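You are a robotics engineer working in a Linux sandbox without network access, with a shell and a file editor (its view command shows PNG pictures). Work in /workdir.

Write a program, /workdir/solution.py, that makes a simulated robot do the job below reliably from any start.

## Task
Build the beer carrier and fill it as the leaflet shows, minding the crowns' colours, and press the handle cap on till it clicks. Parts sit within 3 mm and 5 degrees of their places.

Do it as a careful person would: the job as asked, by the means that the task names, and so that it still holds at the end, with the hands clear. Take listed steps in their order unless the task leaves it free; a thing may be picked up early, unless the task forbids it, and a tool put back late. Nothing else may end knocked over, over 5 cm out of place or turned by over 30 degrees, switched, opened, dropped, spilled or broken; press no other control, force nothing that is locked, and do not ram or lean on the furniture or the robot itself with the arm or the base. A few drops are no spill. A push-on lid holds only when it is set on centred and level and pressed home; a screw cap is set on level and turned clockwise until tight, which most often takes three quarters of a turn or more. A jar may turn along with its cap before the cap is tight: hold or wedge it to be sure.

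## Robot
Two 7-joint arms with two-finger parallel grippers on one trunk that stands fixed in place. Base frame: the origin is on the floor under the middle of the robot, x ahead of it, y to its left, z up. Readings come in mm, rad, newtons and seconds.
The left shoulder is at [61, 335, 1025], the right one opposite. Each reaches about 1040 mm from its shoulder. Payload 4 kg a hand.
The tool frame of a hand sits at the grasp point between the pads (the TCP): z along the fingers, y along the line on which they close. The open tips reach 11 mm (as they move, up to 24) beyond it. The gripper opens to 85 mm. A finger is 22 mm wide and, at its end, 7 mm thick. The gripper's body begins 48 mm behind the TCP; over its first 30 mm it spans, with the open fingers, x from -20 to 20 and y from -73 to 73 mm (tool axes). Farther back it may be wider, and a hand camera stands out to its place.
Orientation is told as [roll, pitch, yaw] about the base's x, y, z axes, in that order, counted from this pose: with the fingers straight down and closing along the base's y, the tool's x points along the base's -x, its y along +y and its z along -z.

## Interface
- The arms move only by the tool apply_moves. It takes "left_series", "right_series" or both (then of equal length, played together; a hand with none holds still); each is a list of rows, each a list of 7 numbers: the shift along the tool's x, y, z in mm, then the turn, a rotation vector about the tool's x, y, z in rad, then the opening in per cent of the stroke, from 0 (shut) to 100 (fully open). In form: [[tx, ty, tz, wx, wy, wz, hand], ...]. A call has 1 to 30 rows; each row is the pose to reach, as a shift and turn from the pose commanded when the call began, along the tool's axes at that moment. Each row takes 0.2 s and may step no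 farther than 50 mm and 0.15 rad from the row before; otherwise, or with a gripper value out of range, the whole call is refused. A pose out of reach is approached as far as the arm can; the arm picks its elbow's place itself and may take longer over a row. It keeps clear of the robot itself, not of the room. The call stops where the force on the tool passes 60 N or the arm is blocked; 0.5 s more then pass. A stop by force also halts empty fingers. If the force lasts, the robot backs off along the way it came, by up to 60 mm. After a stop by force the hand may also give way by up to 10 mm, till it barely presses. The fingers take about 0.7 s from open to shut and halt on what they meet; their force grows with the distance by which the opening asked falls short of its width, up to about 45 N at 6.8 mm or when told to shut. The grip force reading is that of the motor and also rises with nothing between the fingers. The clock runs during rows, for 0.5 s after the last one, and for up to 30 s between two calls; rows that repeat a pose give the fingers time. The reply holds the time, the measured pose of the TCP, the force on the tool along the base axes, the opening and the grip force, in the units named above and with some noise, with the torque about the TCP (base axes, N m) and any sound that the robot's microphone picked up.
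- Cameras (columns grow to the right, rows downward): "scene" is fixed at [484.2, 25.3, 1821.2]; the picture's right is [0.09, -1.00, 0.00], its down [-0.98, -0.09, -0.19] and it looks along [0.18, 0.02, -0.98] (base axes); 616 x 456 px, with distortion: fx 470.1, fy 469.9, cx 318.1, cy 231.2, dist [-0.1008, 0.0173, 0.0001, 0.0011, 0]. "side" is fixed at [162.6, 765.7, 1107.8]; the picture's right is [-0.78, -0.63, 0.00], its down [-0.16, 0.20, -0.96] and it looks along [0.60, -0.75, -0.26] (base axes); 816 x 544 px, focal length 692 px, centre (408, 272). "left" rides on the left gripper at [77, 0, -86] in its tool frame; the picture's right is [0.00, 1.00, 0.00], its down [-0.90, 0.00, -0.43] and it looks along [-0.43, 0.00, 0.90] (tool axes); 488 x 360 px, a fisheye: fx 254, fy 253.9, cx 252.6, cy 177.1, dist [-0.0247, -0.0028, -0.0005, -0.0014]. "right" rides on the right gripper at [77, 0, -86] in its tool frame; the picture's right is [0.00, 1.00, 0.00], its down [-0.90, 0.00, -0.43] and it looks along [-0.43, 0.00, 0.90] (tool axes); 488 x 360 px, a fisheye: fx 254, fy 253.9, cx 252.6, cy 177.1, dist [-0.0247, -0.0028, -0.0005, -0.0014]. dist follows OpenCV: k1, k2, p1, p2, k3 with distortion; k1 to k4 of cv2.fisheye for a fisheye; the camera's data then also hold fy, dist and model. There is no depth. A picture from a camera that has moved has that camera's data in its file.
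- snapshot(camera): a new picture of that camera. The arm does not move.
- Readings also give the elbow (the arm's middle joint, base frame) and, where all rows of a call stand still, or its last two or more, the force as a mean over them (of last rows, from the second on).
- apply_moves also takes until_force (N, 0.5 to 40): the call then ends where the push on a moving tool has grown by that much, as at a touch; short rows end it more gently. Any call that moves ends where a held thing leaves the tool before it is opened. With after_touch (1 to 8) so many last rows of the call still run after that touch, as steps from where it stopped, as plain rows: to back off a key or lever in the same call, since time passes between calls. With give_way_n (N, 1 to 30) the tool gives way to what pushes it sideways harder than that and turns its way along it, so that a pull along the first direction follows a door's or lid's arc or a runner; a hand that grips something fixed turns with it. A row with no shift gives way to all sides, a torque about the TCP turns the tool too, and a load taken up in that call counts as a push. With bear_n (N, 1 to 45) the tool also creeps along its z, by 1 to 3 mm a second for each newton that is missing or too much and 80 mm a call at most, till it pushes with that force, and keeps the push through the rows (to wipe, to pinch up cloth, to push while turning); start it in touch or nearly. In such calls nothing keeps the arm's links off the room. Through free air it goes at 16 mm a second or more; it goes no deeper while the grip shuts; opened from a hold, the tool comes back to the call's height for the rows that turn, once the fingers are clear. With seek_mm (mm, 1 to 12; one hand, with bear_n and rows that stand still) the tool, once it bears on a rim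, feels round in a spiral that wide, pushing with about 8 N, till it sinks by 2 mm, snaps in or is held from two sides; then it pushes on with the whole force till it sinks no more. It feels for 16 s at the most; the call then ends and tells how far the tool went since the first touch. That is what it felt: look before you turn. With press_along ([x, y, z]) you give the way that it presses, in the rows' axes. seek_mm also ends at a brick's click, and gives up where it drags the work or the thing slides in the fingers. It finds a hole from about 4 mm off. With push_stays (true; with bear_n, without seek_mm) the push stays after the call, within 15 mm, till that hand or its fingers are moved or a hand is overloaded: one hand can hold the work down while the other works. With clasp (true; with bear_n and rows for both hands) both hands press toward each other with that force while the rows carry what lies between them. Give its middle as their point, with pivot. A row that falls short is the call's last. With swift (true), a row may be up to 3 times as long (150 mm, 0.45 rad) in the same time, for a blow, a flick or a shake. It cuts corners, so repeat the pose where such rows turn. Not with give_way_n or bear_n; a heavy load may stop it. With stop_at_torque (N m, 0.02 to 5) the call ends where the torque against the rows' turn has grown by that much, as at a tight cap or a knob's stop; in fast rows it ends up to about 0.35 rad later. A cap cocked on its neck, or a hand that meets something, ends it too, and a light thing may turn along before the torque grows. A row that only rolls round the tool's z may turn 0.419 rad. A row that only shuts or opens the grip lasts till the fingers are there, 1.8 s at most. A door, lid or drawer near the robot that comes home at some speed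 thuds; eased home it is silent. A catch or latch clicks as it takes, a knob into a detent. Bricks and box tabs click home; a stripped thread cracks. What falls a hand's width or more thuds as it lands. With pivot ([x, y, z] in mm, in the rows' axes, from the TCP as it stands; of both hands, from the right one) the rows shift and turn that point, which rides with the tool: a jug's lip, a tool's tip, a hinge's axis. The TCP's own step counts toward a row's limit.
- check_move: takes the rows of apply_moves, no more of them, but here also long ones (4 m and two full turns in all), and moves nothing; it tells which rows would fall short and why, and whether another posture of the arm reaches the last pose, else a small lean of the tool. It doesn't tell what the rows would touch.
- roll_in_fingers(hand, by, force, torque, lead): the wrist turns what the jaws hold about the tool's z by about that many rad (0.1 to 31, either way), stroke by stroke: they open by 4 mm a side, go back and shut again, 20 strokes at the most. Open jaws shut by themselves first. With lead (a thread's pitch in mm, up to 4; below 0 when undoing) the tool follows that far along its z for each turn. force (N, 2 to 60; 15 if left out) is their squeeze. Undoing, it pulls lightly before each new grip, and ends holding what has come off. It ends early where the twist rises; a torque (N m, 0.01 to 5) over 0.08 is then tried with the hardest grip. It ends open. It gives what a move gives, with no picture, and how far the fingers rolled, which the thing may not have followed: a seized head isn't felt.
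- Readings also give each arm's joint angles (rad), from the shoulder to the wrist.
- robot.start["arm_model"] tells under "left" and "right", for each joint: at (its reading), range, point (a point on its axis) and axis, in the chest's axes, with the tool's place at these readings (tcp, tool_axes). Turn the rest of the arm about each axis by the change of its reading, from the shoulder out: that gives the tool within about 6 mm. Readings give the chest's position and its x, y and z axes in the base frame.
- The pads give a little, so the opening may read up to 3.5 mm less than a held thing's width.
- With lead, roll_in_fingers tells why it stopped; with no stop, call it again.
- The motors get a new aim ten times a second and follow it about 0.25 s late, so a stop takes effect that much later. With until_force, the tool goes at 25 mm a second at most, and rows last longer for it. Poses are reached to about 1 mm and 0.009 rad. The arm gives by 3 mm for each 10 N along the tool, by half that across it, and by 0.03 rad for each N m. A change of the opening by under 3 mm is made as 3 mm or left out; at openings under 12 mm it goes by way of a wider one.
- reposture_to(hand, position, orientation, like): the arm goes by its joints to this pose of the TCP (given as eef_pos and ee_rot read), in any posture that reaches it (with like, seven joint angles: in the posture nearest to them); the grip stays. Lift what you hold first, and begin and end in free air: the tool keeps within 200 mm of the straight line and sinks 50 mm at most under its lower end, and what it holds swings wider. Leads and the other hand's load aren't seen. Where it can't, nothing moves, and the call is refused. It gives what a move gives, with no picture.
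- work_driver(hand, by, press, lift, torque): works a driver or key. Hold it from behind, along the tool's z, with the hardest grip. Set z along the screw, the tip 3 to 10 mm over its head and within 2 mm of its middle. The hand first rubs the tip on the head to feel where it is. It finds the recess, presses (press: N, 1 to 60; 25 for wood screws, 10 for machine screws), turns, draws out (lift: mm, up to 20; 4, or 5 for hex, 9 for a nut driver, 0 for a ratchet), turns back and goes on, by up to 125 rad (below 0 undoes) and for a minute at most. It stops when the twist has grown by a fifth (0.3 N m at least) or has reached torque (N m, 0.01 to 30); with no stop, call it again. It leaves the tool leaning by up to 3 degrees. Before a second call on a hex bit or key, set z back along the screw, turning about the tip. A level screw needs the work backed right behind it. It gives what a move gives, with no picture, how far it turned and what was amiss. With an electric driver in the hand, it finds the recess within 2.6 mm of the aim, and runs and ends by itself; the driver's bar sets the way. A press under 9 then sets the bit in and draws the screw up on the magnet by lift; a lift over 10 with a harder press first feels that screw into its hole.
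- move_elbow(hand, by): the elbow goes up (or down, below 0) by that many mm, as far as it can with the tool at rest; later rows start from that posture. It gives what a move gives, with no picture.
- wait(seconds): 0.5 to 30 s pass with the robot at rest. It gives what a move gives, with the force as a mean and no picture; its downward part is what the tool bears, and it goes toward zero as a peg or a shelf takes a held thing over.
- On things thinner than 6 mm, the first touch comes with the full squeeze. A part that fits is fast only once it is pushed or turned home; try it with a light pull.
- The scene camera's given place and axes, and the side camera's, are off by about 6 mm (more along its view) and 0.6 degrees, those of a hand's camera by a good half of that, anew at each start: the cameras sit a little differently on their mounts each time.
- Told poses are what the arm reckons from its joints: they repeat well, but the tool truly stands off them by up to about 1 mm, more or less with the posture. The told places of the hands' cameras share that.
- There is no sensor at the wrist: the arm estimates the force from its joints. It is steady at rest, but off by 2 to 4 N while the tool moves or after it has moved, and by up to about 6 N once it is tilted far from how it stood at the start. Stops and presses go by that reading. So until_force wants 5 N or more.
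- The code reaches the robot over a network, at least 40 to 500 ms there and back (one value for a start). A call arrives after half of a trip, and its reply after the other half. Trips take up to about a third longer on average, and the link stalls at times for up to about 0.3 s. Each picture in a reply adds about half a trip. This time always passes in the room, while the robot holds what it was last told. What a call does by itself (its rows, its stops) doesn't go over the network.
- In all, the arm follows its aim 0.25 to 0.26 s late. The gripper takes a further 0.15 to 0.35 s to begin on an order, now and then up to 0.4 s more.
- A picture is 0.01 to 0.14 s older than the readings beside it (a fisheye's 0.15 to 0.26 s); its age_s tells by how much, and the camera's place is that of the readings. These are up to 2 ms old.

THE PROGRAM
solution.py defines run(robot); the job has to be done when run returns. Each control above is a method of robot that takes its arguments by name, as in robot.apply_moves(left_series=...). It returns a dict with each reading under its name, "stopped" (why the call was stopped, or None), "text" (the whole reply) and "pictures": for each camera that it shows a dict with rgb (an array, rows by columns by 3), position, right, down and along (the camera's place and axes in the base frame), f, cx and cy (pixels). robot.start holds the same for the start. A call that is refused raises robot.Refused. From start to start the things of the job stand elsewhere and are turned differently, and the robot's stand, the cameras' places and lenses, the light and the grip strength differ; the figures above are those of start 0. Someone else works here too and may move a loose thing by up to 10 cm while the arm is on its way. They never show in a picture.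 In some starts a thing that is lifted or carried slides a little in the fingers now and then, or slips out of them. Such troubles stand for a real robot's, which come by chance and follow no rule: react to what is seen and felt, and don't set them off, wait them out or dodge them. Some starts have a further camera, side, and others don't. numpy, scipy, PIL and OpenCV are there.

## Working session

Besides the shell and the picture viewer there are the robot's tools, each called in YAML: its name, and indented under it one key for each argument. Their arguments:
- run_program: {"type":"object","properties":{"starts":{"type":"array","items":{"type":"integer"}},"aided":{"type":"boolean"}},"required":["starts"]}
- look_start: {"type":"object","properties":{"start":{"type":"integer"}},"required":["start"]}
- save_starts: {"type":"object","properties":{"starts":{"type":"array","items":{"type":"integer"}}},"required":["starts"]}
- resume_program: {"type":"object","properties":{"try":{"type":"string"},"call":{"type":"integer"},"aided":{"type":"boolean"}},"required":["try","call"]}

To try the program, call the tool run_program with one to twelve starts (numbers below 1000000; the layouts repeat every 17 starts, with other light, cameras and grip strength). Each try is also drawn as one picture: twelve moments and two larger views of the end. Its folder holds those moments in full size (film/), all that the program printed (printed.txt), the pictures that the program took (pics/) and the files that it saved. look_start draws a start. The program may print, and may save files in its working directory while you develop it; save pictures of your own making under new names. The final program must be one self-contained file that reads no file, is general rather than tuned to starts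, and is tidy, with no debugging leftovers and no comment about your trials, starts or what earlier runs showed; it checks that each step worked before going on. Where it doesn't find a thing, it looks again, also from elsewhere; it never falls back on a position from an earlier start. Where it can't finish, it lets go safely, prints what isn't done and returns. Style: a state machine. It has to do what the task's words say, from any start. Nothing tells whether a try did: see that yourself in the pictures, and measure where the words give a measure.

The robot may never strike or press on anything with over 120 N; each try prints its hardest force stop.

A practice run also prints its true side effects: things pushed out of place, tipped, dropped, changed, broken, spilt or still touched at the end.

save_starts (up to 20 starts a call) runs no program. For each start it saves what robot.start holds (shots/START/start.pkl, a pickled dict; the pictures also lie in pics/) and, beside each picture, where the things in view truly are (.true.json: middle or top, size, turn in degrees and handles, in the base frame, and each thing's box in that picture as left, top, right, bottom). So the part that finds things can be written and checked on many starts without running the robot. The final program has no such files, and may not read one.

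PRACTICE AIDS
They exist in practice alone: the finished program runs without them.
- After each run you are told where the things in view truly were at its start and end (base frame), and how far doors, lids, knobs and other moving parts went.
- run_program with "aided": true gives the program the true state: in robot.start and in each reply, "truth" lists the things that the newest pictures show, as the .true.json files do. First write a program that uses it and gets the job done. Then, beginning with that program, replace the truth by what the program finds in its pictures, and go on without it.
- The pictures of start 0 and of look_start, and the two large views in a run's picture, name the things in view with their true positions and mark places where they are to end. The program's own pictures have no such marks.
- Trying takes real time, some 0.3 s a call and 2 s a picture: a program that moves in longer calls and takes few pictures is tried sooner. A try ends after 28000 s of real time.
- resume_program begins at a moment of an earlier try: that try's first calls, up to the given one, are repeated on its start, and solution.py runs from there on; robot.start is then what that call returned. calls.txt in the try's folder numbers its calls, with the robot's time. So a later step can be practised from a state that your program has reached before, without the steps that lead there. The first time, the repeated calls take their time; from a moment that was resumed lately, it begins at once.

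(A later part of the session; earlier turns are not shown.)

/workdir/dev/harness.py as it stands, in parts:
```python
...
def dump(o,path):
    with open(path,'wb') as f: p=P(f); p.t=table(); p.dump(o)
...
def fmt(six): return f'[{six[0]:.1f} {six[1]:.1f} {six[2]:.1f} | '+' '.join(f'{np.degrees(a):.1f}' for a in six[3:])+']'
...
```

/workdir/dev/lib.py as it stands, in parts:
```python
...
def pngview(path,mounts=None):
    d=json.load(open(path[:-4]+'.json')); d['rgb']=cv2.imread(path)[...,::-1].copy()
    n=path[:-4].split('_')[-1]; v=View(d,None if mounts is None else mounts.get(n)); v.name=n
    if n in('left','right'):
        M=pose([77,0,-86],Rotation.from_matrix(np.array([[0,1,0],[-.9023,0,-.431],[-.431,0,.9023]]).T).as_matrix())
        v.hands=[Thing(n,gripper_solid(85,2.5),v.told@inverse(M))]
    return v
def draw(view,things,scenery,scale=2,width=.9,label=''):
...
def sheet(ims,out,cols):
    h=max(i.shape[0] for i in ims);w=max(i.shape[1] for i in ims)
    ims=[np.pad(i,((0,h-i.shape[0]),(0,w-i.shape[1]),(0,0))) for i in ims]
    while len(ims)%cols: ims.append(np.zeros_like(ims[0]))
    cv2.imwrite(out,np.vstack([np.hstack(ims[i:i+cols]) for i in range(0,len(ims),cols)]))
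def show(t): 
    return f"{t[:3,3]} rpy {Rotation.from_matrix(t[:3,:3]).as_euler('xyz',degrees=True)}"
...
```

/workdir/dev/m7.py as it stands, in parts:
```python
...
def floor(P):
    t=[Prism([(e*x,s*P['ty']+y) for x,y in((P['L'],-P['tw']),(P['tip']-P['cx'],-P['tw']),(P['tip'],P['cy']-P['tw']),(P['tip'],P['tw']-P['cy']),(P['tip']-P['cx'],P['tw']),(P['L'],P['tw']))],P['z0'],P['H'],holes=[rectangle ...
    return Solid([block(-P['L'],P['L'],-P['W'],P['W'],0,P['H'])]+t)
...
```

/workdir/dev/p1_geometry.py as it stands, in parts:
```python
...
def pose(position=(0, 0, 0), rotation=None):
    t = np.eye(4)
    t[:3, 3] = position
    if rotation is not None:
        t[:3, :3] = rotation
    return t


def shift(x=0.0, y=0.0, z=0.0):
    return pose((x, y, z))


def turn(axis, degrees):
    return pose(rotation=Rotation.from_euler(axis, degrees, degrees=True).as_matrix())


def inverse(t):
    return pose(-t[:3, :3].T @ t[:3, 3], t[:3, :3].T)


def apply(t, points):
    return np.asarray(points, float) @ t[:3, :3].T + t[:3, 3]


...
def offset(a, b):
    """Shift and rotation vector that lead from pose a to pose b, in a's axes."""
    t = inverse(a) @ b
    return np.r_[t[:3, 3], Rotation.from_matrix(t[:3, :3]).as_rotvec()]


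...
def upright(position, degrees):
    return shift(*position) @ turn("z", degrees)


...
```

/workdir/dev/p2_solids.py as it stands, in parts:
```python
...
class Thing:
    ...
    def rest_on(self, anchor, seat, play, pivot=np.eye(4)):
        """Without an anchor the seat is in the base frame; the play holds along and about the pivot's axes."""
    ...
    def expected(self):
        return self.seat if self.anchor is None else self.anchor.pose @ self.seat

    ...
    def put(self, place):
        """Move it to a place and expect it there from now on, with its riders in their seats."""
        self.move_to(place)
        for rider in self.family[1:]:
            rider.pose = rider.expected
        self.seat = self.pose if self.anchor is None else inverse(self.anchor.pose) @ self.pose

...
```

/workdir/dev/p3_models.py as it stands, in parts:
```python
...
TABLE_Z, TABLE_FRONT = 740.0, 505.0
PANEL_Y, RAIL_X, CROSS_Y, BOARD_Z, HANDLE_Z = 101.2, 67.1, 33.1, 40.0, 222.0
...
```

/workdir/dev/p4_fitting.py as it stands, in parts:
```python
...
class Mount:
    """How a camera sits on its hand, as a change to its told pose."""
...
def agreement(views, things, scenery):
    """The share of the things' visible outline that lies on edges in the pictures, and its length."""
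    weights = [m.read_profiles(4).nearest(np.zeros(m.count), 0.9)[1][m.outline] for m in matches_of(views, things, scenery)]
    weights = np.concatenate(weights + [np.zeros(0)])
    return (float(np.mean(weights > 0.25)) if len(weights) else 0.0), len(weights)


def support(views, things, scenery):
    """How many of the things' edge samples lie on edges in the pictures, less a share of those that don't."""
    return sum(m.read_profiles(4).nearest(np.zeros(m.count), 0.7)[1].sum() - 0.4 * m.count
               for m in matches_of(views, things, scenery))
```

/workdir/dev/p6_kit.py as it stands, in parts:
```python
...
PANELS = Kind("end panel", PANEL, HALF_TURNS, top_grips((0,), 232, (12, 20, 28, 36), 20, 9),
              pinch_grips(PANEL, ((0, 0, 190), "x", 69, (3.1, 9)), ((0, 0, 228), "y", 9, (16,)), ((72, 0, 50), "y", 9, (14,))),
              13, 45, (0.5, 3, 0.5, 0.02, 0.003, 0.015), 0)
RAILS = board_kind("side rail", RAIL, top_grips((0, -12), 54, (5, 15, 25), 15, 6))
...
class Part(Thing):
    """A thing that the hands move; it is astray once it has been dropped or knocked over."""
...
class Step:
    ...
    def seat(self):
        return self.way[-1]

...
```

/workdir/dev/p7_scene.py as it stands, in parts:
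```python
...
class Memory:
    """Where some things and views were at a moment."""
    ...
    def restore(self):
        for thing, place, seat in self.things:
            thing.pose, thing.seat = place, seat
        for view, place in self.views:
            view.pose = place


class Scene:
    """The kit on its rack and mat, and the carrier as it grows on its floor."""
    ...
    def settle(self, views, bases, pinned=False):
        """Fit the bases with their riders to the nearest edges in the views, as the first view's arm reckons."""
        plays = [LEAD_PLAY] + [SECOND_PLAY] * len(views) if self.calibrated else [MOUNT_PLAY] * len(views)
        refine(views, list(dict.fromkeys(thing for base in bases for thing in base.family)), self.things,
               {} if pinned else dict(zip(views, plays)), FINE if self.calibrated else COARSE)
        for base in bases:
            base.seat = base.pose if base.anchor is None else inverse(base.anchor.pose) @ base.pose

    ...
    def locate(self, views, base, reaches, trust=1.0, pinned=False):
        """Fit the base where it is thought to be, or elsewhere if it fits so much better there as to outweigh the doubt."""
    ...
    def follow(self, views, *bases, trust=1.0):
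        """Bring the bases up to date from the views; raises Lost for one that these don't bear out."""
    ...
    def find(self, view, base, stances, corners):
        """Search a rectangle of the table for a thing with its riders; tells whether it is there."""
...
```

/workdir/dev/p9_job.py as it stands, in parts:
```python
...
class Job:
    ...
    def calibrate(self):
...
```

View /workdir/v/a.png

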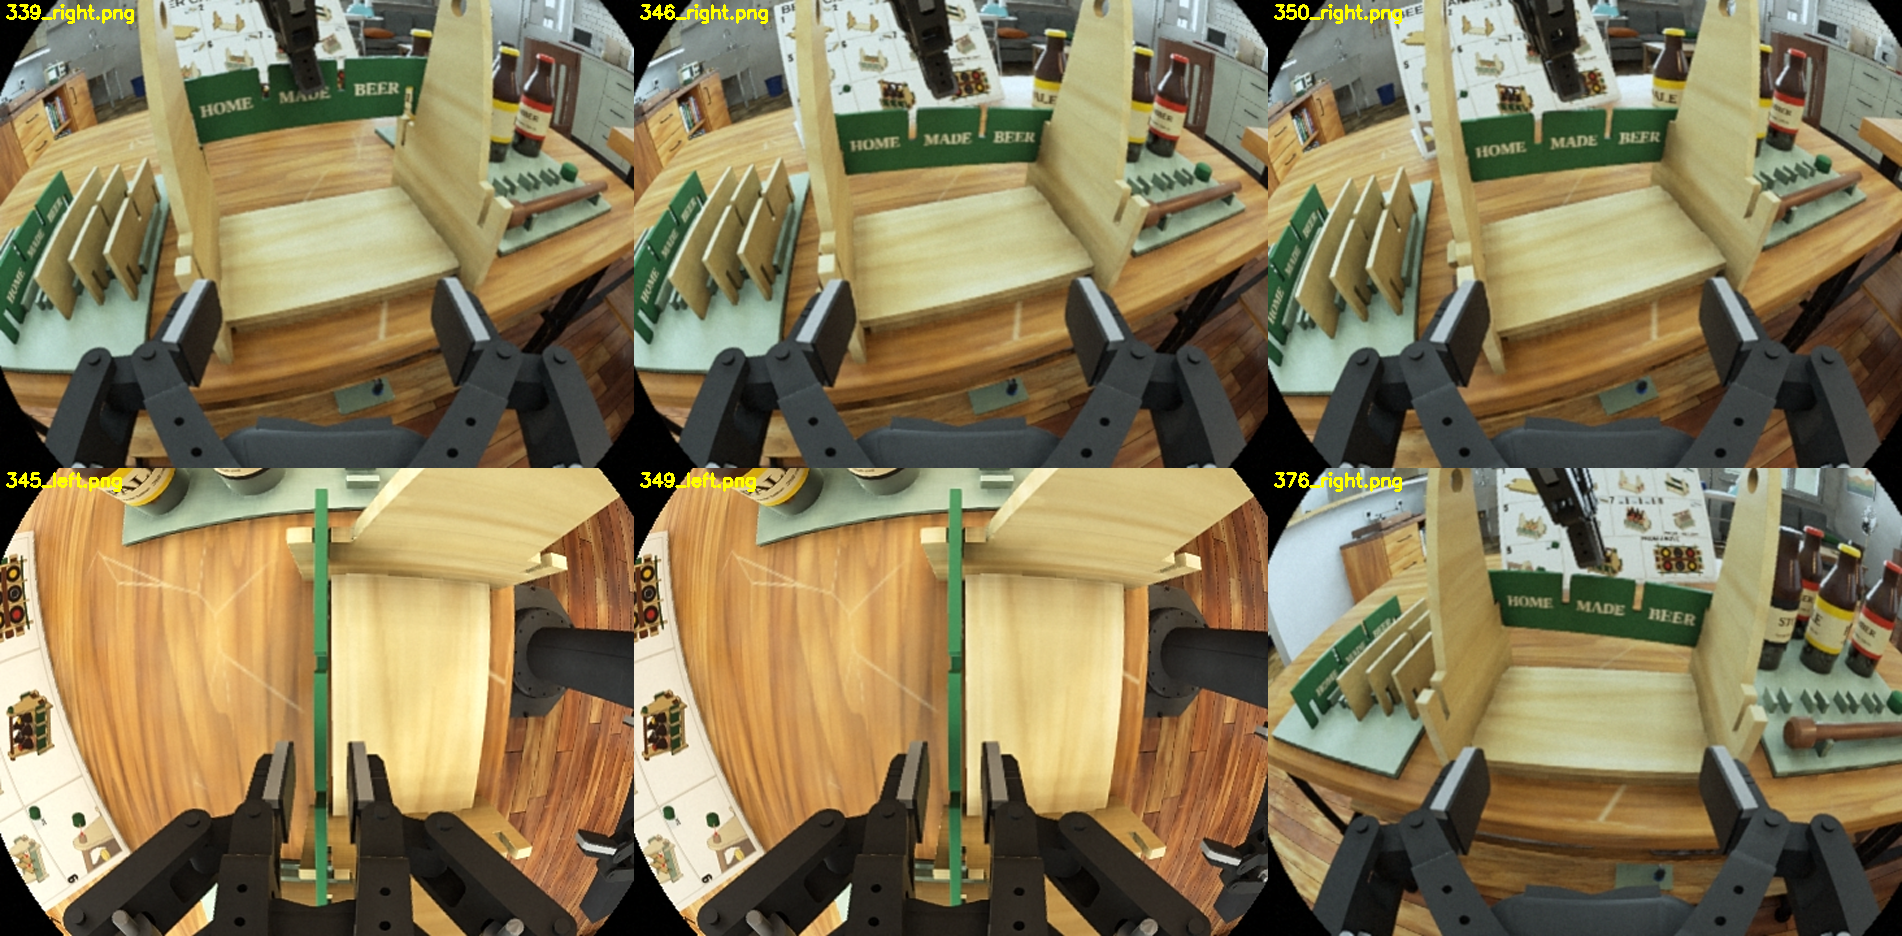

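```bash
cd /workdir/dev; cat p1_geometry.py; sed -n '/^class Thing/,$p' p2_solids.py; cat lib.py; cat fv.py; cat ../runs/017_start101/pics/339_right.json
```

```text
# ----------------------------------------------------------------------------
# Poses (4 x 4 matrices, mm) and cameras
# ----------------------------------------------------------------------------

TOOL_AT_REST = np.diag([-1.0, 1.0, -1.0])
GAMMA = 2.2
UP = np.array([0.0, 0.0, 1.0])
EYE, EYE_SLANT = (77.0, 0.0, -86.0), 25.5


def pose(position=(0, 0, 0), rotation=None):
    t = np.eye(4)
    t[:3, 3] = position
    if rotation is not None:
        t[:3, :3] = rotation
    return t


def shift(x=0.0, y=0.0, z=0.0):
    return pose((x, y, z))


def turn(axis, degrees):
    return pose(rotation=Rotation.from_euler(axis, degrees, degrees=True).as_matrix())


def inverse(t):
    return pose(-t[:3, :3].T @ t[:3, 3], t[:3, :3].T)


def apply(t, points):
    return np.asarray(points, float) @ t[:3, :3].T + t[:3, 3]


def nudge(six):
    """The pose for a shift and a rotation vector."""
    return pose(six[:3], Rotation.from_rotvec(six[3:]).as_matrix())


def offset(a, b):
    """Shift and rotation vector that lead from pose a to pose b, in a's axes."""
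    t = inverse(a) @ b
    return np.r_[t[:3, 3], Rotation.from_matrix(t[:3, :3]).as_rotvec()]


def carried_over(t):
    """The matrix that turns a small nudge of a pose into that of the pose followed by t."""
    back = t[:3, :3].T
    return np.block([[back, back @ np.cross(np.eye(3), t[:3, 3]).T], [np.zeros((3, 3)), back]])


def heading(t):
    """Direction of the pose's x axis seen from above, in degrees."""
    return math.degrees(math.atan2(t[1, 0], t[0, 0]))


def roll_pitch_yaw(rotation):
    yaw = math.atan2(rotation[1, 0], rotation[0, 0])
    rest = turn("z", -math.degrees(yaw))[:3, :3] @ rotation
    return [math.atan2(-rest[1, 2], rest[1, 1]), math.atan2(-rest[2, 0], rest[0, 0]), yaw]


def upright(position, degrees):
    return shift(*position) @ turn("z", degrees)


def wrap(degrees, period=360.0):
    return (degrees + period / 2) % period - period / 2


def unit(v):
    return v / np.maximum(np.linalg.norm(v, axis=-1, keepdims=True), 1e-9)


def hand_pose(position, azimuth, tilt):
    """Fingers down, then tilted towards the azimuth; the camera rides on the upper side."""
    return upright(position, azimuth) @ turn("y", -tilt) @ turn("x", 180)


def looking(target, distance, azimuth, tilt, above=12.0):
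    """The hand's pose from which its camera has the target so many degrees above the picture's middle."""
    hand = hand_pose((0, 0, 0), azimuth, tilt)
    sight = (hand @ turn("y", above - EYE_SLANT))[:3, 2]
    return shift(*(np.asarray(target) - distance * sight - apply(hand, EYE))) @ hand


class View:
    """A picture and the camera that took it."""

    def __init__(self, picture, mount=None):
        axes = np.array([picture["right"], picture["down"], picture["along"]], float).T
        self.told = pose(picture["position"], Rotation.from_matrix(axes).as_matrix())
        self.mount = mount
        self.pose = self.mounted
        self.focal = np.array([picture["f"], picture.get("fy", picture["f"])], float)
        self.centre = np.array([picture["cx"], picture["cy"]], float)
        self.fisheye = picture.get("model") == "fisheye"
        self.dist = np.r_[np.asarray(picture.get("dist", []), float), np.zeros(5)][:5]
        self.image = np.asarray(picture["rgb"], np.float32)
        self.linear = (self.image / 255) ** GAMMA
        self.hands = []

    @property
    def mounted(self):
        return self.told if self.mount is None else self.told @ self.mount.pose

    def pixels(self, local):
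        """Pixels of points given in the camera's own axes."""
        k = self.dist
        if self.fisheye:
            r = np.hypot(local[..., 0], local[..., 1]) + 1e-9
            a = np.minimum(np.arctan2(r, local[..., 2]), 1.45)
            a2 = a * a
            bent = a * (1 + a2 * (k[0] + a2 * (k[1] + a2 * (k[2] + a2 * k[3]))))
            flat = local[..., :2] * (bent / r)[..., None]
        else:
            depth = np.maximum(local[..., 2], 1.0)
            x, y = np.clip(local[..., 0] / depth, -1.5, 1.5), np.clip(local[..., 1] / depth, -1.5, 1.5)
            r2 = x * x + y * y
            gain = 1 + r2 * (k[0] + r2 * (k[1] + r2 * k[4]))
            flat = np.stack([x * gain + 2 * k[2] * x * y + k[3] * (r2 + 2 * x * x),
                             y * gain + 2 * k[3] * x * y + k[2] * (r2 + 2 * y * y)], -1)
        return flat * self.focal + self.centre

    def project(self, points):
        return self.pixels(apply(inverse(self.pose), points))

    def ridges(self):
        """For each of eight directions, how much each pixel looks like lying near an edge that runs so."""
        soft = cv2.GaussianBlur(self.image, (0, 0), 1.0)
        gain = np.sqrt(130 / (soft.mean(-1) + 30)) / 8
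        across, down = cv2.Sobel(soft, cv2.CV_32F, 1, 0), cv2.Sobel(soft, cv2.CV_32F, 0, 1)
        sizes = [gain * np.linalg.norm(down * math.cos(a) - across * math.sin(a), axis=-1)
                 for a in np.arange(8) * math.pi / 8]
        maps = []
        for i, size in enumerate(sizes):
            clean = np.maximum(size - sizes[i - 4], 0)
            near = cv2.GaussianBlur(cv2.dilate(clean ** 2 / (clean ** 2 + 7.0 ** 2), np.ones((3, 3))), (0, 0), 1.5)
            maps.append(near - 0.6 * cv2.GaussianBlur(near, (0, 0), 10))
        return np.array(maps)

    def shows(self, pixels, margin=3.0):
        height, width = self.image.shape[:2]
        inside = ((pixels >= margin) & (pixels <= np.array([width, height]) - 1 - margin)).all(-1)
        if self.fisheye:
            inside &= np.linalg.norm((pixels - self.centre) / self.focal, axis=-1) < 1.02
        return inside

    def light(self, pixels):
        """The picture in linear light, sampled at a two-dimensional array of pixels."""
        grid = pixels.astype(np.float32)
        return cv2.remap(self.linear, grid[..., 0], grid[..., 1], cv2.INTER_CUBIC, borderMode=cv2.BORDER_REPLICATE)

    def colours(self, pixels):
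        return 255 * np.maximum(self.light(pixels), 0) ** (1 / GAMMA)
class Thing:
    """A solid at a pose, and where it is expected: within its play of a seat on its anchor."""

    def __init__(self, name, solid, place=None):
        self.name, self.solid, self.pose = name, solid, np.eye(4) if place is None else place
        self.anchor, self.riders, self.hints = None, [], []
        self.seat, self.play, self.pivot = self.pose, np.zeros(6), np.eye(4)

    def rest_on(self, anchor, seat, play, pivot=np.eye(4)):
        """Without an anchor the seat is in the base frame; the play holds along and about the pivot's axes."""
        if self.anchor is not None:
            self.anchor.riders.remove(self)
        self.anchor, self.seat, self.play, self.pivot = anchor, seat, np.array(play, float), pivot
        if anchor is not None:
            anchor.riders.append(self)
        return self

    @property
    def expected(self):
        return self.seat if self.anchor is None else self.anchor.pose @ self.seat

    @property
    def centre(self):
        return apply(self.pose, self.solid.centre)

    @property
    def family(self):
        return [self] + [thing for rider in self.riders for thing in rider.family]

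    def move_to(self, place):
        change = place @ inverse(self.pose)
        for thing in self.family:
            moved = change @ thing.pose
            thing.pose = pose(moved[:3, 3], Rotation.from_matrix(moved[:3, :3]).as_matrix())

    def put(self, place):
        """Move it to a place and expect it there from now on, with its riders in their seats."""
        self.move_to(place)
        for rider in self.family[1:]:
            rider.pose = rider.expected
        self.seat = self.pose if self.anchor is None else inverse(self.anchor.pose) @ self.pose

    def blocks(self, points, eye):
        back = inverse(self.pose)
        return self.solid.blocks(apply(back, points), apply(back, eye))

    def clearance(self, balls, within=30.0):
        """The least gap to any of the balls (rows of centre and radius), told up to a limit."""
        local = apply(inverse(self.pose), balls[:, :3])
        box = self.solid.box
        rough = np.linalg.norm(np.maximum(np.maximum(box[0] - local, local - box[1]), 0), axis=1) - balls[:, 3]
        near = rough < within
        return min(within, (self.solid.distance(local[near]) - balls[near, 3]).min()) if near.any() else within


def rectangle(u0, u1, v0, v1):
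    return [(u0, v0), (u1, v0), (u1, v1), (u0, v1)]


def circle(radius, u=0.0, v=0.0, corners=32):
    angles = np.arange(corners) * 2 * np.pi / corners
    return np.c_[u + radius * np.cos(angles), v + radius * np.sin(angles)]


def mirrored(half):
    return list(half) + [(-u, v) for u, v in reversed(half) if u != 0]


def block(x0, x1, y0, y1, z0, z1):
    return Prism(rectangle(x0, x1, y0, y1), z0, z1)
import glob,os
_d=os.path.dirname(os.path.abspath(__file__))
for _f in sorted(glob.glob(_d+'/p[0-9]_*.py')):
    exec(compile(open(_f).read(),_f,'exec'))
import pickle,json
np.set_printoptions(precision=2,suppress=True,linewidth=170)
def toolpose(st,n): return pose(st[n+'_eef_pos'],Rotation.from_euler('xyz',st[n+'_ee_rot']).as_matrix()@TOOL_AT_REST)
def logview(d,mounts=None):
    v=View(d['cam'],d,None if mounts is None else mounts.get(d['cam']))
    v.hands=[Thing(n,gripper_solid(round(d["state"][n+"_finger_gap"])),toolpose(d['state'],n)) for n in('left','right')]
    return v
def pngview(path,mounts=None):
    d=json.load(open(path[:-4]+'.json')); d['rgb']=cv2.imread(path)[...,::-1].copy()
    n=path[:-4].split('_')[-1]; v=View(d,None if mounts is None else mounts.get(n)); v.name=n
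    if n in('left','right'):
        M=pose([77,0,-86],Rotation.from_matrix(np.array([[0,1,0],[-.9023,0,-.431],[-.431,0,.9023]]).T).as_matrix())
        v.hands=[Thing(n,gripper_solid(85,2.5),v.told@inverse(M))]
    return v
def draw(view,things,scenery,scale=2,width=.9,label=''):
    im=cv2.resize(np.clip(view.image,0,255).astype(np.uint8)[...,::-1],None,fx=scale,fy=scale,interpolation=cv2.INTER_CUBIC)
    for m in matches_of([view],things,scenery):
        m.read_profiles(4)
        miss,w=m.nearest(np.zeros(m.count),width)
        for p,ww,o in zip(m.pixels,w,m.outline):
            c=tuple(int(round(x*8)) for x in (p+.5)*scale-.5)
            cv2.circle(im,c,8,((255,0,0) if o else (255,255,0)) if ww>.25 else ((0,0,255) if o else (255,0,255)),-1,cv2.LINE_AA,3)
    cv2.putText(im,label,(5,18),0,.6,(0,255,255),2)
    return im
def sheet(ims,out,cols):
    h=max(i.shape[0] for i in ims);w=max(i.shape[1] for i in ims)
    ims=[np.pad(i,((0,h-i.shape[0]),(0,w-i.shape[1]),(0,0))) for i in ims]
    while len(ims)%cols: ims.append(np.zeros_like(ims[0]))
    cv2.imwrite(out,np.vstack([np.hstack(ims[i:i+cols]) for i in range(0,len(ims),cols)]))
def show(t): 
    return f"{t[:3,3]} rpy {Rotation.from_matrix(t[:3,:3]).as_euler('xyz',degrees=True)}"
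def ortho(view,T,xr,yr,ppm=5,grid=10,plane='xz',at=0):
    xs=np.arange(xr[0],xr[1],1/ppm); ys=np.arange(yr[1],yr[0],-1/ppm)
    X,Y=np.meshgrid(xs,ys); Z=X*0+at
    P=np.stack({'xz':[X,Z,Y],'xy':[X,Y,Z],'yz':[Z,X,Y]}[plane],-1)
    im=np.ascontiguousarray(np.clip(view.colours(view.project(apply(T,P))),0,255).astype(np.uint8)[...,::-1])
    if grid:
        for x in np.arange(np.ceil(xr[0]/grid)*grid,xr[1],grid):
            for y in np.arange(np.ceil(yr[0]/grid)*grid,yr[1],grid):
                c=(int(round((x-xr[0])*ppm)),int(round((yr[1]-y)*ppm)))
                cv2.circle(im,c,1,(255,255,0) if x*y else (0,0,255),-1)
            cv2.putText(im,str(int(x)),(int((x-xr[0])*ppm)-10,12),0,.35,(0,255,255),1)
        for y in np.arange(np.ceil(yr[0]/grid)*grid,yr[1],grid): cv2.putText(im,str(int(y)),(0,int((yr[1]-y)*ppm)+4),0,.35,(0,255,255),1)
    return im
def why(arm,ways,gap=None,spare=(),margin=2.0,top=12):
    things=arm.obstacles(spare); hand=gripper_balls(round(arm.gap if gap is None else gap)); out=[]
    for i,(c,poses) in enumerate(ways):
        if not all(arm.kinematics.spans(t) for t in poses): out.append(f'{i}:span'); continue
        path=np.array([poses[0]]+stations(poses,12.)); b=placed(hand,path)
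        r,n=min((t.clearance(b),t.name) for t in things)
        if r<margin: out.append(f'{i}:hand-{n} {r:.1f}'); continue
        qs=arm.kinematics.postures(poses[0])[0]; best=None
        for q in qs:
            p=arm.follow(q,path)
            if p is None: continue
            b=arm.balls(p,gap,path); r2,n2=min([(t.clearance(b),t.name) for t in things]+[(arm.apart(b,arm.other.posture),'other')])
            if best is None or r2>best[0]: best=(r2,n2)
        out.append(f'{i}:ik({len(qs)})' if best is None else f'{i}:OK {best[0]:.0f} {best[1]}' if best[0]>=margin else f'{i}:arm-{best[1]} {best[0]:.0f}')
    if len(out)>top: out=[o for o in out if 'OK' in o][:top]+[o for o in out if 'OK' not in o and 'span' not in o][:top]
    return ' | '.join(out)
"""python3 fv.py run tag... : redo the fit and draw it to v/a.png"""
import sys,glob
from harness import *
ims=[]
for tag in sys.argv[2:]:
    for f in sorted(glob.glob(f'/workdir/runs/{sys.argv[1]}*/fit/{int(tag):04d}_*.pkl'))[:1]:
        sc,views,bases,k=load(f); before=[b.pose for b in bases]; sc.calibrated=True
        try: sc.follow(views,*bases,**k)
        except Trouble as e: print(tag,e)
        print(tag,' ; '.join(f'{b.name} {fmt(offset(p@b.pivot,b.pose@b.pivot))} '+' '.join('%.2f/%d'%agreement([v],b.family,sc.things) for v in views) for b,p in zip(bases,before)))
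        ims+=[draw(v,[t for b in bases for t in b.family],sc.things,2 if len(sys.argv)<5 else 1.3,label=f'{tag} {"LR"[views.index(v)%2]}') for v in views]
sheet(ims,'/workdir/v/a.png',2 if len(sys.argv)<5 else 3)
{"position": [398.6, 72.0, 953.8], "right": [-0.2645, -0.9644, -0.0022], "down": [-0.6263, 0.1736, -0.76], "along": [0.7333, -0.1997, -0.6499], "f": 254.0, "cx": 252.6, "cy": 177.1, "fy": 253.9, "dist": [-0.0247, -0.0028, -0.0005, -0.0014], "model": "fisheye", "age_s": 0.192}
```

```bash
cd /workdir/dev; ls ../runs/017_start101/pics | grep png | head -45 | tr '\n' ' '; ls ../runs/017_start101; cat > an101.py <<'E'
from harness import *
import glob
D='/workdir/runs/017_start101/pics/'
fs=sorted(glob.glob(D+'*.png'))
fs=[f for f in fs if f.endswith(('left.png','right.png'))]
M=pose([77,0,-86],Rotation.from_matrix(np.array([[0,1,0],[-.9023,0,-.431],[-.431,0,.9023]]).T).as_matrix())
mounts={}
for f in fs[:2]:
    v=pngview(f); mounts[v.name]=Mount(v,v.told@inverse(M))
for f in fs[2:18]:
    v=pngview(f); print(f[-14:],show(v.told))
E
OMP_NUM_THREADS=1 python an101.py
```

```text
000_left.png 000_right.png 000_scene.png 000_side.png 004_left.png 010_right.png 016_left.png 024_left.png 028_right.png 033_right.png 038_right.png 042_right.png 046_right.png 051_left.png 056_left.png 063_left.png 067_left.png 071_left.png 075_right.png 081_left.png 094_left.png 095_right.png 100_right.png 118_right.png 119_left.png 124_left.png 139_left.png 140_right.png 153_left.png 154_right.png 165_left.png 166_right.png 170_left.png 184_left.png 185_right.png 193_left.png 194_right.png 205_left.png 206_right.png 213_right.png 226_right.png 227_left.png 235_right.png 236_left.png 240_right.png calls.txt
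film
film.png
pics
printed.txt
solution.py
s/004_left.png [ 479.5  190.6 1161.6] rpy [-163.36    0.05  -89.96]
/010_right.png [ 478.5 -189.8 1159.6] rpy [-163.62   -0.    -89.79]
s/016_left.png [656.3 240.1 897.3] rpy [144.5   -0.11   1.23]
s/024_left.png [567.5 236.5 897.1] rpy [144.46  -0.25  -0.09]
/028_right.png [ 621.7 -126.3  943.9] rpy [ 129.47    0.25 -179.92]
/033_right.png [562.3  87.6 995.6] rpy [-170.4    -0.11 -139.91]
/038_right.png [469.9  16.5 922.5] rpy [-148.47    0.25  -89.89]
/042_right.png [ 549.8 -107.6  956.5] rpy [-155.44    0.1   -30.05]
/046_right.png [ 503.3 -178.2 1118.1] rpy [-160.66   -0.2   -89.76]
s/051_left.png [623.4 160.6 945.3] rpy [129.46   0.18  -0.02]
s/056_left.png [564.2 -52.5 997.7] rpy [-170.74    0.07  -39.71]
s/063_left.png [472.1  17.2 925. ] rpy [-148.77    0.1   -90.1 ]
s/067_left.png [551.8 140.8 958.4] rpy [-155.67   -0.13 -150.14]
s/071_left.png [ 573.6  219.4 1162.9] rpy [-175.45    0.08  -89.83]
/075_right.png [ 692.6 -224.4 1152.1] rpy [-170.33    0.04 -120.19]
s/081_left.png [ 637.4 -224.5  952.6] rpy [-175.52   -0.2   -87.63]
```

```bash
cd /workdir/dev; cat > an101.py <<'E'
from harness import *
import glob
D='/workdir/runs/017_start101/pics/'
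M=pose([77,0,-86],Rotation.from_matrix(np.array([[0,1,0],[-.9023,0,-.431],[-.431,0,.9023]]).T).as_matrix())
mounts={}
for f in ('004_left','010_right'):
    v=pngview(D+f+'.png'); mounts[v.name]=Mount(v,v.told@inverse(M))
class R: pass
rig=R(); rig.arms=[R(),R()]; rig.arms[0].mount=mounts['left']; rig.arms[1].mount=mounts['right']
sc=Scene(rig); sc.things=[sc.floor]
views=[pngview(D+f+'.png',mounts) for f in '028_right 033_right 038_right 042_right 051_left 056_left 063_left 067_left'.split()]
assert sc.find(views[2],sc.floor,[upright((0,0,TABLE_Z),y) for y in (-5,0,5)],((560,-30),(660,60)))
for i in range(len(views)):
    sc.follow([views[i]],sc.floor); sc.calibrate(views[:i+1],[sc.floor])
print(show(sc.floor.pose),[round(agreement([v],[sc.floor],sc.things)[0],2) for v in views])
sc.calibrated=True
LEAN=(0.5,1,0.5,0.05,0.003,0.01)
panels=[Part(PANELS,sc.floor,shift(0,y*PANEL_Y),LEAN) for y in (1,-1)]
sc.things+=panels
pickle.dump(mounts,open('/tmp/m101.pkl','wb'))
ims=[]
for tags in ('205_left 206_right','226_right 227_left','262_right 263_left','293_left 294_right','322_left 323_right','338_left 339_right','345_left 346_right','362_left 363_right','367_left 368_right','388_left 389_right'):
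    vs=[pngview(D+f+'.png',mounts) for f in tags.split()]
    best=None; f0=sc.floor.pose
    for a in (-2.5,-1.2,0,1.2,2.5):
      for b in (a-1.2,a,a+1.2):
        sc.floor.put(f0)
        for p,l in zip(panels,(a,b)): p.pose=p.expected@shift(z=20)@turn('x',l)@shift(z=-20)
        for v in vs: v.pose=v.mounted
        sc.settle(vs,[sc.floor]); s=support(vs,sc.things,sc.things)
        if best is None or s>best[0]: best=(s,Memory(sc.things,vs))
    best[1].restore()
    print(tags,show(sc.floor.pose),[fmt(offset(p.expected,p.pose)) for p in panels],round(best[0]),[round(agreement([v],sc.things,sc.things)[0],2) for v in vs])
    if tags[:3] in('338','362','388'): ims+=[draw(v,sc.things,sc.things,1.3,label=tags) for v in vs]
sheet(ims[1::2]+ims[::2],'/workdir/v/a.png',3)
E
OMP_NUM_THREADS=1 python an101.py
```

```text
[601.    15.35 740.49] rpy [-0.08  0.07  0.17] [0.94, 0.96, 0.84, 0.98, 0.97, 0.95, 0.83, 0.97]
205_left 206_right [603.27  15.02 741.63] rpy [-0.11  0.05  0.23] ['[-0.1 2.0 -0.6 | 0.1 -0.0 0.0]', '[-0.4 -0.1 0.5 | 0.3 -0.1 0.0]'] 212 [0.9, 0.63]
226_right 227_left [601.93   9.99 741.68] rpy [-0.14  0.07 -0.06] ['[0.1 0.9 -0.2 | -0.3 0.1 0.2]', '[-0.1 0.7 -0.1 | 0.0 0.0 0.0]'] 133 [0.53, 0.83]
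262_right 263_left [600.8    7.49 742.34] rpy [-0.13  0.09  0.52] ['[-0.2 1.9 -0.2 | -0.4 -0.0 0.7]', '[-1.1 1.9 0.1 | -0.9 0.1 -0.2]'] 129 [0.58, 0.79]
293_left 294_right [601.42  10.   743.81] rpy [-0.07  0.09  0.75] ['[0.1 1.2 1.0 | -0.8 -0.1 -0.2]', '[0.6 1.4 -0.4 | -1.2 0.1 1.0]'] -56 [0.4, 0.46]
322_left 323_right [602.58   7.43 743.44] rpy [-0.07  0.08  0.85] ['[-0.2 0.3 -0.3 | 0.1 -0.1 -0.1]', '[-0.4 0.4 -0.3 | -0.4 -0.1 0.5]'] -69 [0.39, 0.52]
338_left 339_right [603.36  12.27 742.5 ] rpy [-0.1   0.07  0.42] ['[-0.9 1.8 -1.0 | -1.9 -0.1 0.0]', '[-0.5 0.1 0.1 | -0.6 -0.2 1.0]'] 65 [0.69, 0.6]
345_left 346_right [603.55  15.35 742.35] rpy [-0.09  0.04  0.22] ['[0.2 1.6 0.7 | 3.3 0.1 0.2]', '[0.2 0.1 0.1 | 2.4 -0.1 -0.2]'] 323 [0.92, 0.87]
362_left 363_right [604.12  16.2  742.21] rpy [-0.1   0.03  0.24] ['[-0.7 1.9 -0.6 | 3.0 0.0 0.5]', '[-0.4 -1.3 -0.2 | 0.2 -0.1 -0.1]'] 160 [0.82, 0.76]
367_left 368_right [604.22  15.81 742.39] rpy [-0.09 -0.    0.05] ['[-2.3 2.1 -0.5 | 3.0 -0.2 0.6]', '[-0.1 -1.1 -0.5 | 0.0 -0.0 0.2]'] 172 [0.84, 0.71]
388_left 389_right [604.91  17.91 742.09] rpy [-0.1   0.03  0.65] ['[0.0 3.3 -0.9 | 1.9 0.3 -0.3]', '[-0.1 -1.9 -0.2 | 0.2 -0.2 0.1]'] 169 [0.8, 0.68]
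```

```bash
cd /workdir/dev; cat > an101b.py <<'E'
exec(open('an101.py').read().split("ims=[]")[0])
ims=[]
f0=shift(603,15.3,741.5)
for p in panels: p.rest_on(sc.floor,shift(0,np.sign(p.seat[1,3])*PANEL_Y),(0.3,0.5,0.3,0.03,0.002,0.005),shift(z=20))
for tag in '205_left 206_right 227_left 236_left 254_left 263_left 284_left 285_right 293_left 294_right 314_left 315_right 322_left 323_right 339_right 338_left 346_right 363_right 368_right 389_right 415_right'.split():
    vs=[pngview(D+tag+'.png',mounts)]
    res=[]
    for a in (-3,0,3):
      for b in (-3,0,3):
        for p,l,y in zip(panels,(a,b),(1,-1)): p.seat=shift(0,y*PANEL_Y,20)@turn('x',l)@shift(z=-20)
        sc.floor.put(f0); vs[0].pose=vs[0].mounted
        sc.locate(vs,sc.floor,(5.,)); s=support(vs,sc.things,sc.things)
        res.append((s,[round(np.degrees(offset(sc.floor.pose,p.pose)[3]),1) for p in panels],Memory(sc.things,vs)))
    res.sort(key=lambda r:-r[0]); res[0][2].restore()
    print(tag,sc.floor.pose[:3,3],[(round(r[0]),r[1]) for r in res[:3]],['%.2f/%d'%agreement(vs,[t],sc.things) for t in sc.things])
    if tag[:3] in('285','294','315','323','339','363'): ims+=[draw(v,sc.things,sc.things,1.3,label=tag) for v in vs]
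sheet(ims,'/workdir/v/a.png',3)
E
OMP_NUM_THREADS=1 python an101b.py 2>&1 | sed 's/np.float64//g'
```

```text
[601.    15.35 740.49] rpy [-0.08  0.07  0.17] [0.94, 0.96, 0.84, 0.98, 0.97, 0.95, 0.83, 0.97]
205_left [603.62  15.75 741.79] [(199, [(0.0), (0.3)]), (198, [(0.0), (0.3)]), (83, [(-3.5), (0.3)])] ['0.90/140', '0.99/112', '0.83/189']
206_right [598.4   15.28 738.74] [(98, [(0.2), (-0.1)]), (98, [(0.2), (-0.2)]), (97, [(-0.0), (0.0)])] ['1.00/68', '0.93/72', '0.96/55']
227_left [602.54  14.88 740.69] [(147, [(-0.6), (-0.1)]), (146, [(-0.6), (-0.1)]), (146, [(-0.4), (-0.1)])] ['0.85/93', '0.94/90', '0.74/165']
236_left [602.46  14.82 740.55] [(151, [(-0.4), (-0.1)]), (149, [(-0.4), (-0.0)]), (149, [(-0.1), (-0.1)])] ['0.84/93', '0.98/90', '0.82/165']
254_left [602.68  15.45 740.36] [(133, [(-0.0), (-0.1)]), (132, [(-0.0), (-0.1)]), (132, [(-0.7), (-0.1)])] ['0.82/145', '0.93/76', '0.58/128']
263_left [602.69  15.19 740.37] [(149, [(-0.7), (-0.2)]), (149, [(-0.7), (-0.2)]), (149, [(-0.7), (-0.3)])] ['0.73/145', '0.95/76', '0.75/128']
284_left [604.83  17.12 741.43] [(-16, [(0.9), (-3.0)]), (-20, [(-1.9), (-3.0)]), (-21, [(-2.0), (3.0)])] ['0.23/47', '0.45/96', '0.44/9']
285_right [600.08  16.47 739.17] [(125, [(-0.1), (0.0)]), (124, [(-0.1), (0.3)]), (124, [(-0.1), (-0.3)])] ['0.88/126', '0.65/153', '0.97/86']
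293_left [603.26  14.65 740.48] [(-11, [(-0.7), (-3.4)]), (-12, [(-1.2), (-3.4)]), (-14, [(0.1), (-3.4)])] ['0.26/38', '0.58/114', '0.89/18']
294_right [600.17  15.96 739.2 ] [(129, [(-0.1), (-0.0)]), (128, [(-0.1), (-0.0)]), (128, [(-0.1), (-0.3)])] ['0.85/126', '0.79/153', '0.95/86']
314_left [603.27  16.52 741.44] [(20, [(0.7), (-0.2)]), (19, [(0.6), (2.5)]), (18, [(0.2), (-0.2)])] ['0.74/47', '0.59/100', '0.80/10']
315_right [599.91  15.13 739.57] [(113, [(-0.1), (-0.3)]), (113, [(-0.1), (0.1)]), (112, [(-0.1), (0.6)])] ['0.82/146', '0.59/128', '0.92/74']
322_left [604.06  16.72 741.12] [(6, [(1.4), (0.6)]), (5, [(0.8), (0.6)]), (5, [(1.3), (2.9)])] ['0.74/38', '0.61/118', '1.00/12']
323_right [600.11  15.11 739.61] [(116, [(-0.4), (-0.3)]), (115, [(-0.3), (0.2)]), (115, [(-0.3), (0.6)])] ['0.79/146', '0.79/127', '0.92/74']
339_right [600.14  15.08 739.72] [(236, [(-0.1), (0.0)]), (236, [(-0.1), (-0.0)]), (167, [(0.7), (0.0)])] ['1.00/120', '0.87/134', '0.98/175']
338_left [603.44  14.79 741.34] [(148, [(-0.8), (0.0)]), (148, [(-1.2), (0.0)]), (147, [(-1.2), (0.0)])] ['0.93/131', '0.55/83', '0.94/155']
346_right [600.43  14.87 739.84] [(191, [(3.3), (2.3)]), (142, [(3.4), (1.8)]), (115, [(-1.9), (2.4)])] ['0.97/120', '0.84/113', '0.87/178']
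363_right [599.89  15.21 738.76] [(220, [(2.8), (0.0)]), (107, [(2.6), (-3.5)]), (107, [(2.8), (3.8)])] ['1.00/116', '0.89/157', '0.93/141']
368_right [600.    15.18 738.75] [(220, [(2.7), (0.0)]), (118, [(2.6), (-3.2)]), (111, [(2.7), (3.8)])] ['1.00/116', '0.87/155', '0.93/141']
389_right [600.57  16.63 739.06] [(208, [(2.1), (-0.0)]), (208, [(2.2), (0.0)]), (111, [(2.2), (2.8)])] ['0.99/115', '0.88/144', '0.88/153']
415_right [600.99  16.61 738.91] [(235, [(-0.2), (0.1)]), (154, [(-1.3), (-0.0)]), (127, [(-0.2), (-3.1)])] ['1.00/115', '0.94/162', '0.87/150']
```

```bash
cd /workdir/dev; cat > an101c.py <<'E'
exec(open('an101.py').read().split("ims=[]")[0])
ims=[]
f0=shift(600,15.3,739.5)
rail=Part(RAILS,None,np.eye(4),(3,3,3,0.03,0.03,0.03)); sc.things.append(rail)
for p in panels: p.rest_on(sc.floor,shift(0,np.sign(p.seat[1,3])*PANEL_Y),(0.5,2,0.5,0.03,0.002,0.01),shift(z=20))
for tag,z,ln in (('339_right',68,0),('363_right',95,2.8),('368_right',68,2.8),('389_right',95,2.1),('394_right',68,2.1),('415_right',95,0),('420_right',68,0),('441_right',68,0)):
    vs=[pngview(D+tag+'.png',mounts)]
    for p,l,y in zip(panels,(ln,0),(1,-1)): p.seat=shift(0,y*PANEL_Y,20)@turn('x',l)@shift(z=-20)
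    sc.floor.put(f0); rail.put(f0@upright((RAIL_X,0,BOARD_Z+z),90))
    sc.locate(vs,sc.floor,(5.,)); sc.locate(vs,rail,(3.,7.,16.),pinned=True); sc.settle(vs,[sc.floor,rail])
    F=inverse(sc.floor.pose)
    print(tag,'panel y@85',[apply(F@p.pose,(RAIL_X,0,85))[1].round(2) for p in panels],'y@20',[apply(F@p.pose,(0,0,20))[1].round(2) for p in panels],'slots',apply(F@rail.pose,[(PANEL_Y,0,0),(-PANEL_Y,0,0)]).round(1).tolist(),['%.2f/%d'%agreement(vs,[t],sc.things) for t in sc.things])
    if tag[:3] in('339','420'): ims+=[draw(v,sc.things,sc.things,3.5,label=tag)[:700,350:1450] for v in vs]
sheet(ims,'/workdir/v/a.png',1)
E
OMP_NUM_THREADS=1 python an101c.py 2>&1 | sed 's/np.float64//g'
```

```text
Still running in the background as job /tmp/bash_jobs.1000/159ea590fc56 (pid 31130).
```

View /workdir/v/a.png

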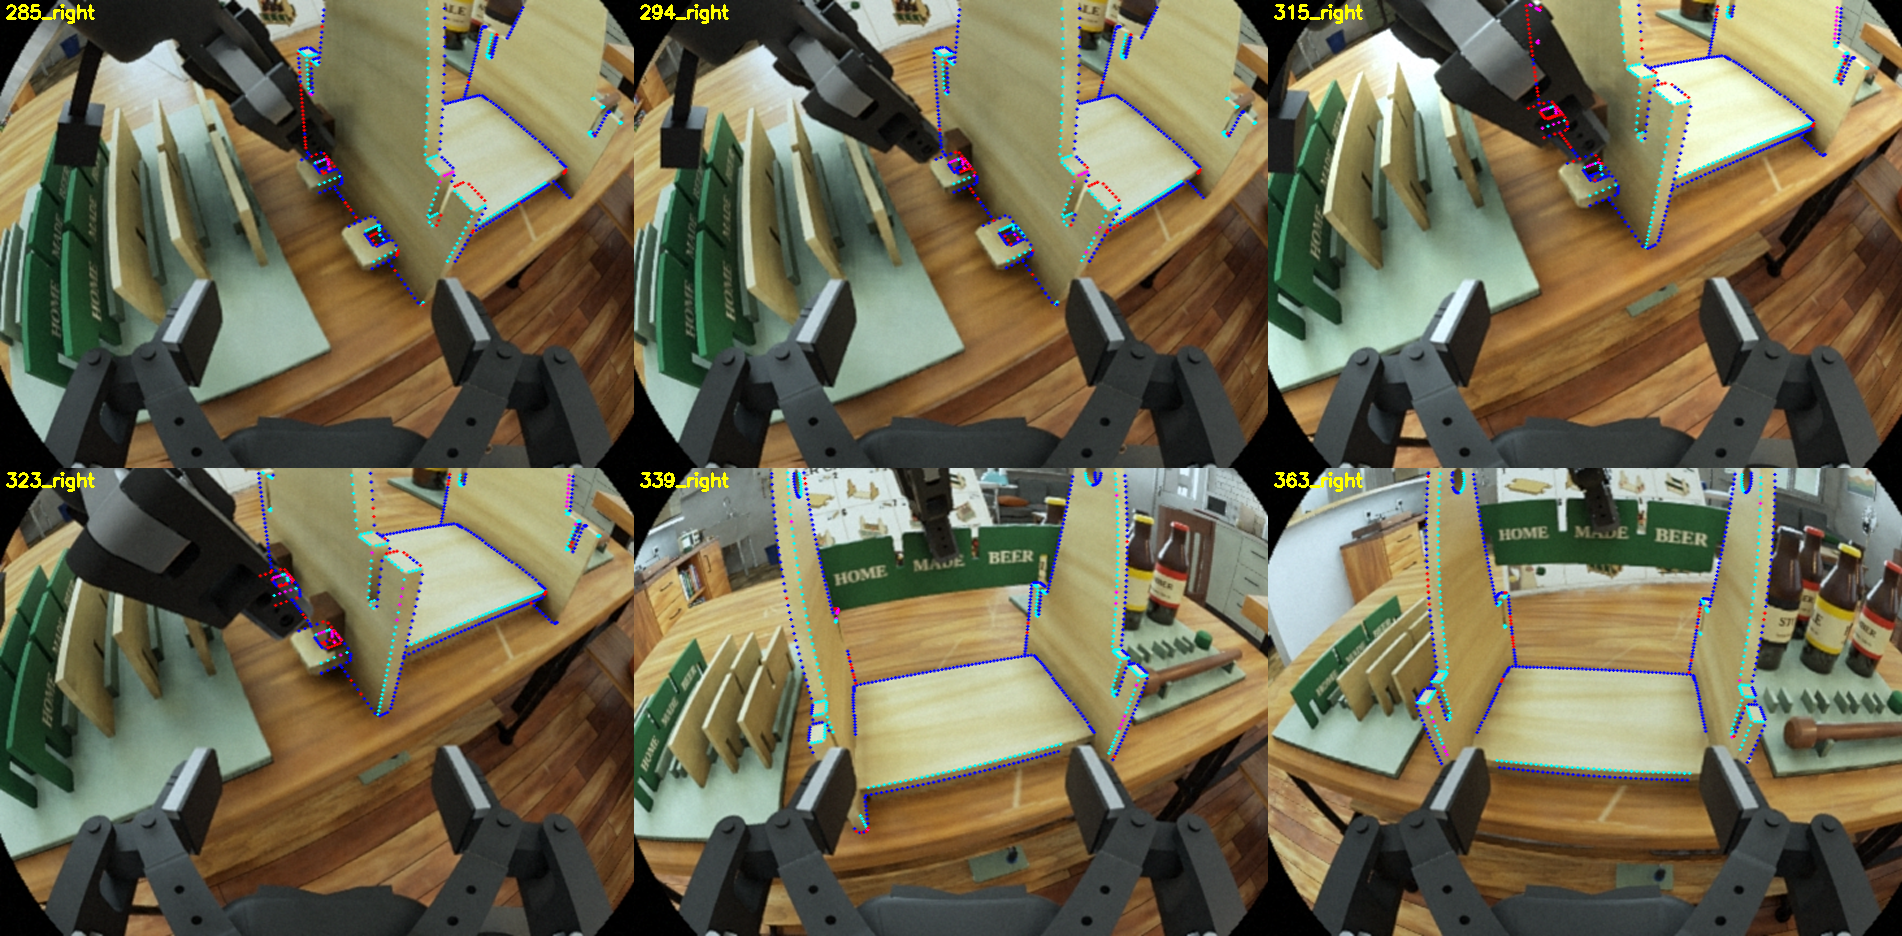

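```bash
kill -- -$(cat /tmp/bash_jobs.1000/159ea590fc56/pid); cd /workdir/dev; sed -i 's/(3,3,3,0.03,0.03,0.03)/(3,0.9,3,0.005,0.03,0.01)/' an101c.py; OMP_NUM_THREADS=1 timeout 200 python -u an101c.py 2>&1 | sed 's/np.float64//g'
```

```text
[601.    15.35 740.49] rpy [-0.08  0.07  0.17] [0.94, 0.96, 0.84, 0.98, 0.97, 0.95, 0.83, 0.97]
339_right panel y@85 [(102.1), (-101.47)] y@20 [(102.18), (-101.52)] slots [[67.0, 104.7, 104.1], [65.5, -97.6, 106.8]] ['1.00/120', '0.90/131', '0.98/171', '0.95/99']
363_right panel y@85 [(99.4), (-101.49)] y@20 [(102.23), (-101.45)] slots [[67.1, 100.1, 135.5], [67.9, -102.3, 132.0]] ['1.00/116', '0.91/158', '0.93/141', '0.91/148']
368_right panel y@85 [(99.33), (-101.47)] y@20 [(102.19), (-101.43)] slots [[67.8, 100.4, 106.6], [65.2, -102.0, 108.8]] ['1.00/116', '0.88/151', '0.93/138', '0.97/96']
389_right panel y@85 [(100.41), (-101.31)] y@20 [(102.37), (-101.16)] slots [[67.8, 99.5, 130.4], [68.2, -102.9, 131.5]] ['0.99/115', '0.86/146', '0.88/153', '0.93/149']
394_right panel y@85 [(100.62), (-101.25)] y@20 [(102.55), (-101.11)] slots [[67.2, 100.2, 108.8], [67.0, -102.2, 108.5]] ['0.98/115', '0.87/146', '0.93/149', '0.97/101']
415_right panel y@85 [(102.9), (-102.28)] y@20 [(102.71), (-101.89)] slots [[67.4, 100.0, 134.1], [65.5, -102.4, 131.9]] ['1.00/116', '0.94/162', '0.87/151', '0.91/149']
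420_right panel y@85 [(102.75), (-102.14)] y@20 [(102.58), (-101.81)] slots [[67.2, 101.3, 108.4], [66.2, -101.1, 109.1]] ['1.00/116', '0.91/162', '0.87/151', '1.00/101']
441_right panel y@85 [(95.98), (-104.21)] y@20 [(97.07), (-101.74)] slots [[67.7, 95.7, 132.3], [61.0, -105.9, 114.8]] ['1.00/100', '0.48/147', '0.84/158', '0.75/103']
```

```bash
cd /workdir; cat runs/017_start107/printed.txt | cut -c1-150; cat runs/017_start111/printed.txt | cut -c1-150; ls runs/017_start107/pics | grep png | tail -32 | tr '\n' ' '; echo; ls runs/017_start111/pics | grep png | tail -24 | tr '\n' ' '; echo; grep -h "placed .* end panel" runs/01[56]*/log.txt | awk '{print $2,$6,$9,$11}' | sort | tr '\n' ';'
```

```text
carry: the peg slipped out of the left hand
retrieve: the peg is not in sight
retrieve: the peg is not in sight
choose: there is no way to fit the far left peg
choose: there is no way to fit the far left peg
choose: there is no way to fit the far left peg
choose: there is no way to fit the far left peg
choose: there is no way to fit the far left peg
choose: there is no way to fit the far left peg
choose: there is no way to fit the far left peg
choose: there is no way to fit the far left peg
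Not done: far left peg, near left peg, far side rail, near side rail, right cross divider, left cross divider, long divider, yellow bottle of the far 
slide_on: the end panel does not slide home
choose: there is no way to fit the far right peg
choose: there is no way to fit the far right peg
choose: there is no way to fit the far right peg
choose: there is no way to fit the far right peg
choose: there is no way to fit the far right peg
choose: there is no way to fit the far right peg
choose: there is no way to fit the far right peg
choose: there is no way to fit the far right peg
Not done: far right peg, near right peg, far left peg, near left peg, far side rail, near side rail, right cross divider, left cross divider, long div
141_right.png 152_left.png 153_right.png 164_left.png 165_right.png 169_left.png 182_left.png 183_right.png 193_left.png 194_right.png 205_left.png 206_right.png 212_right.png 226_right.png 227_left.png 234_right.png 235_left.png 239_right.png 252_right.png 253_left.png 260_right.png 261_left.png 269_left.png 278_left.png 283_left.png 288_left.png 294_left.png 298_left.png 302_left.png 308_left.png 312_left.png 316_left.png 
082_left.png 095_left.png 096_right.png 101_right.png 115_right.png 116_left.png 120_left.png 136_left.png 137_right.png 148_left.png 149_right.png 160_left.png 161_right.png 165_left.png 179_left.png 180_right.png 189_left.png 190_right.png 204_left.png 205_right.png 214_left.png 215_right.png 225_left.png 226_right.png 
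left 0.4 0.2 0.1];left 0.7 0.3 -0.0];left 0.8 0.1 0.0];left 0.8 0.1 0.0];left 0.8 0.2 0.0];left 0.8 0.2 0.0];left 0.9 0.1 -0.0];left 0.9 0.1 -0.1];left 0.9 0.1 0.1];left 0.9 0.2 0.1];left 1.0 0.1 -0.0];left 1.1 0.0 0.1];left 1.1 0.2 0.1];left 1.1 0.2 0.2];left 1.2 -0.2 -0.0];left 1.2 0.2 0.1];left 1.2 0.2 0.1];left 1.3 0.1 -0.1];left 1.3 0.1 0.0];left 1.4 0.2 0.1];right -0.2 0.2 0.1];right -0.4 0.0 0.1];right -0.4 0.2 0.0];right -0.5 0.0 -0.1];right -0.5 0.1 -0.1];right -0.6 -0.0 -0.0];right -0.6 -0.1 -0.0];right -0.6 -0.1 -0.2];right -0.6 0.0 0.0];right -0.6 0.0 0.1];right -0.6 0.0 0.2];right -0.7 -0.0 0.1];right -0.7 0.0 -0.1];right -0.8 -0.1 0.1];right -0.8 -0.1 0.1];right -0.9 -0.0 0.1];right -0.9 -0.1 -0.1];right -1.0 -0.0 -0.1];right -1.0 -0.1 0.2];right -1.3 0.1 0.0];right -1.4 0.1 0.0];
```

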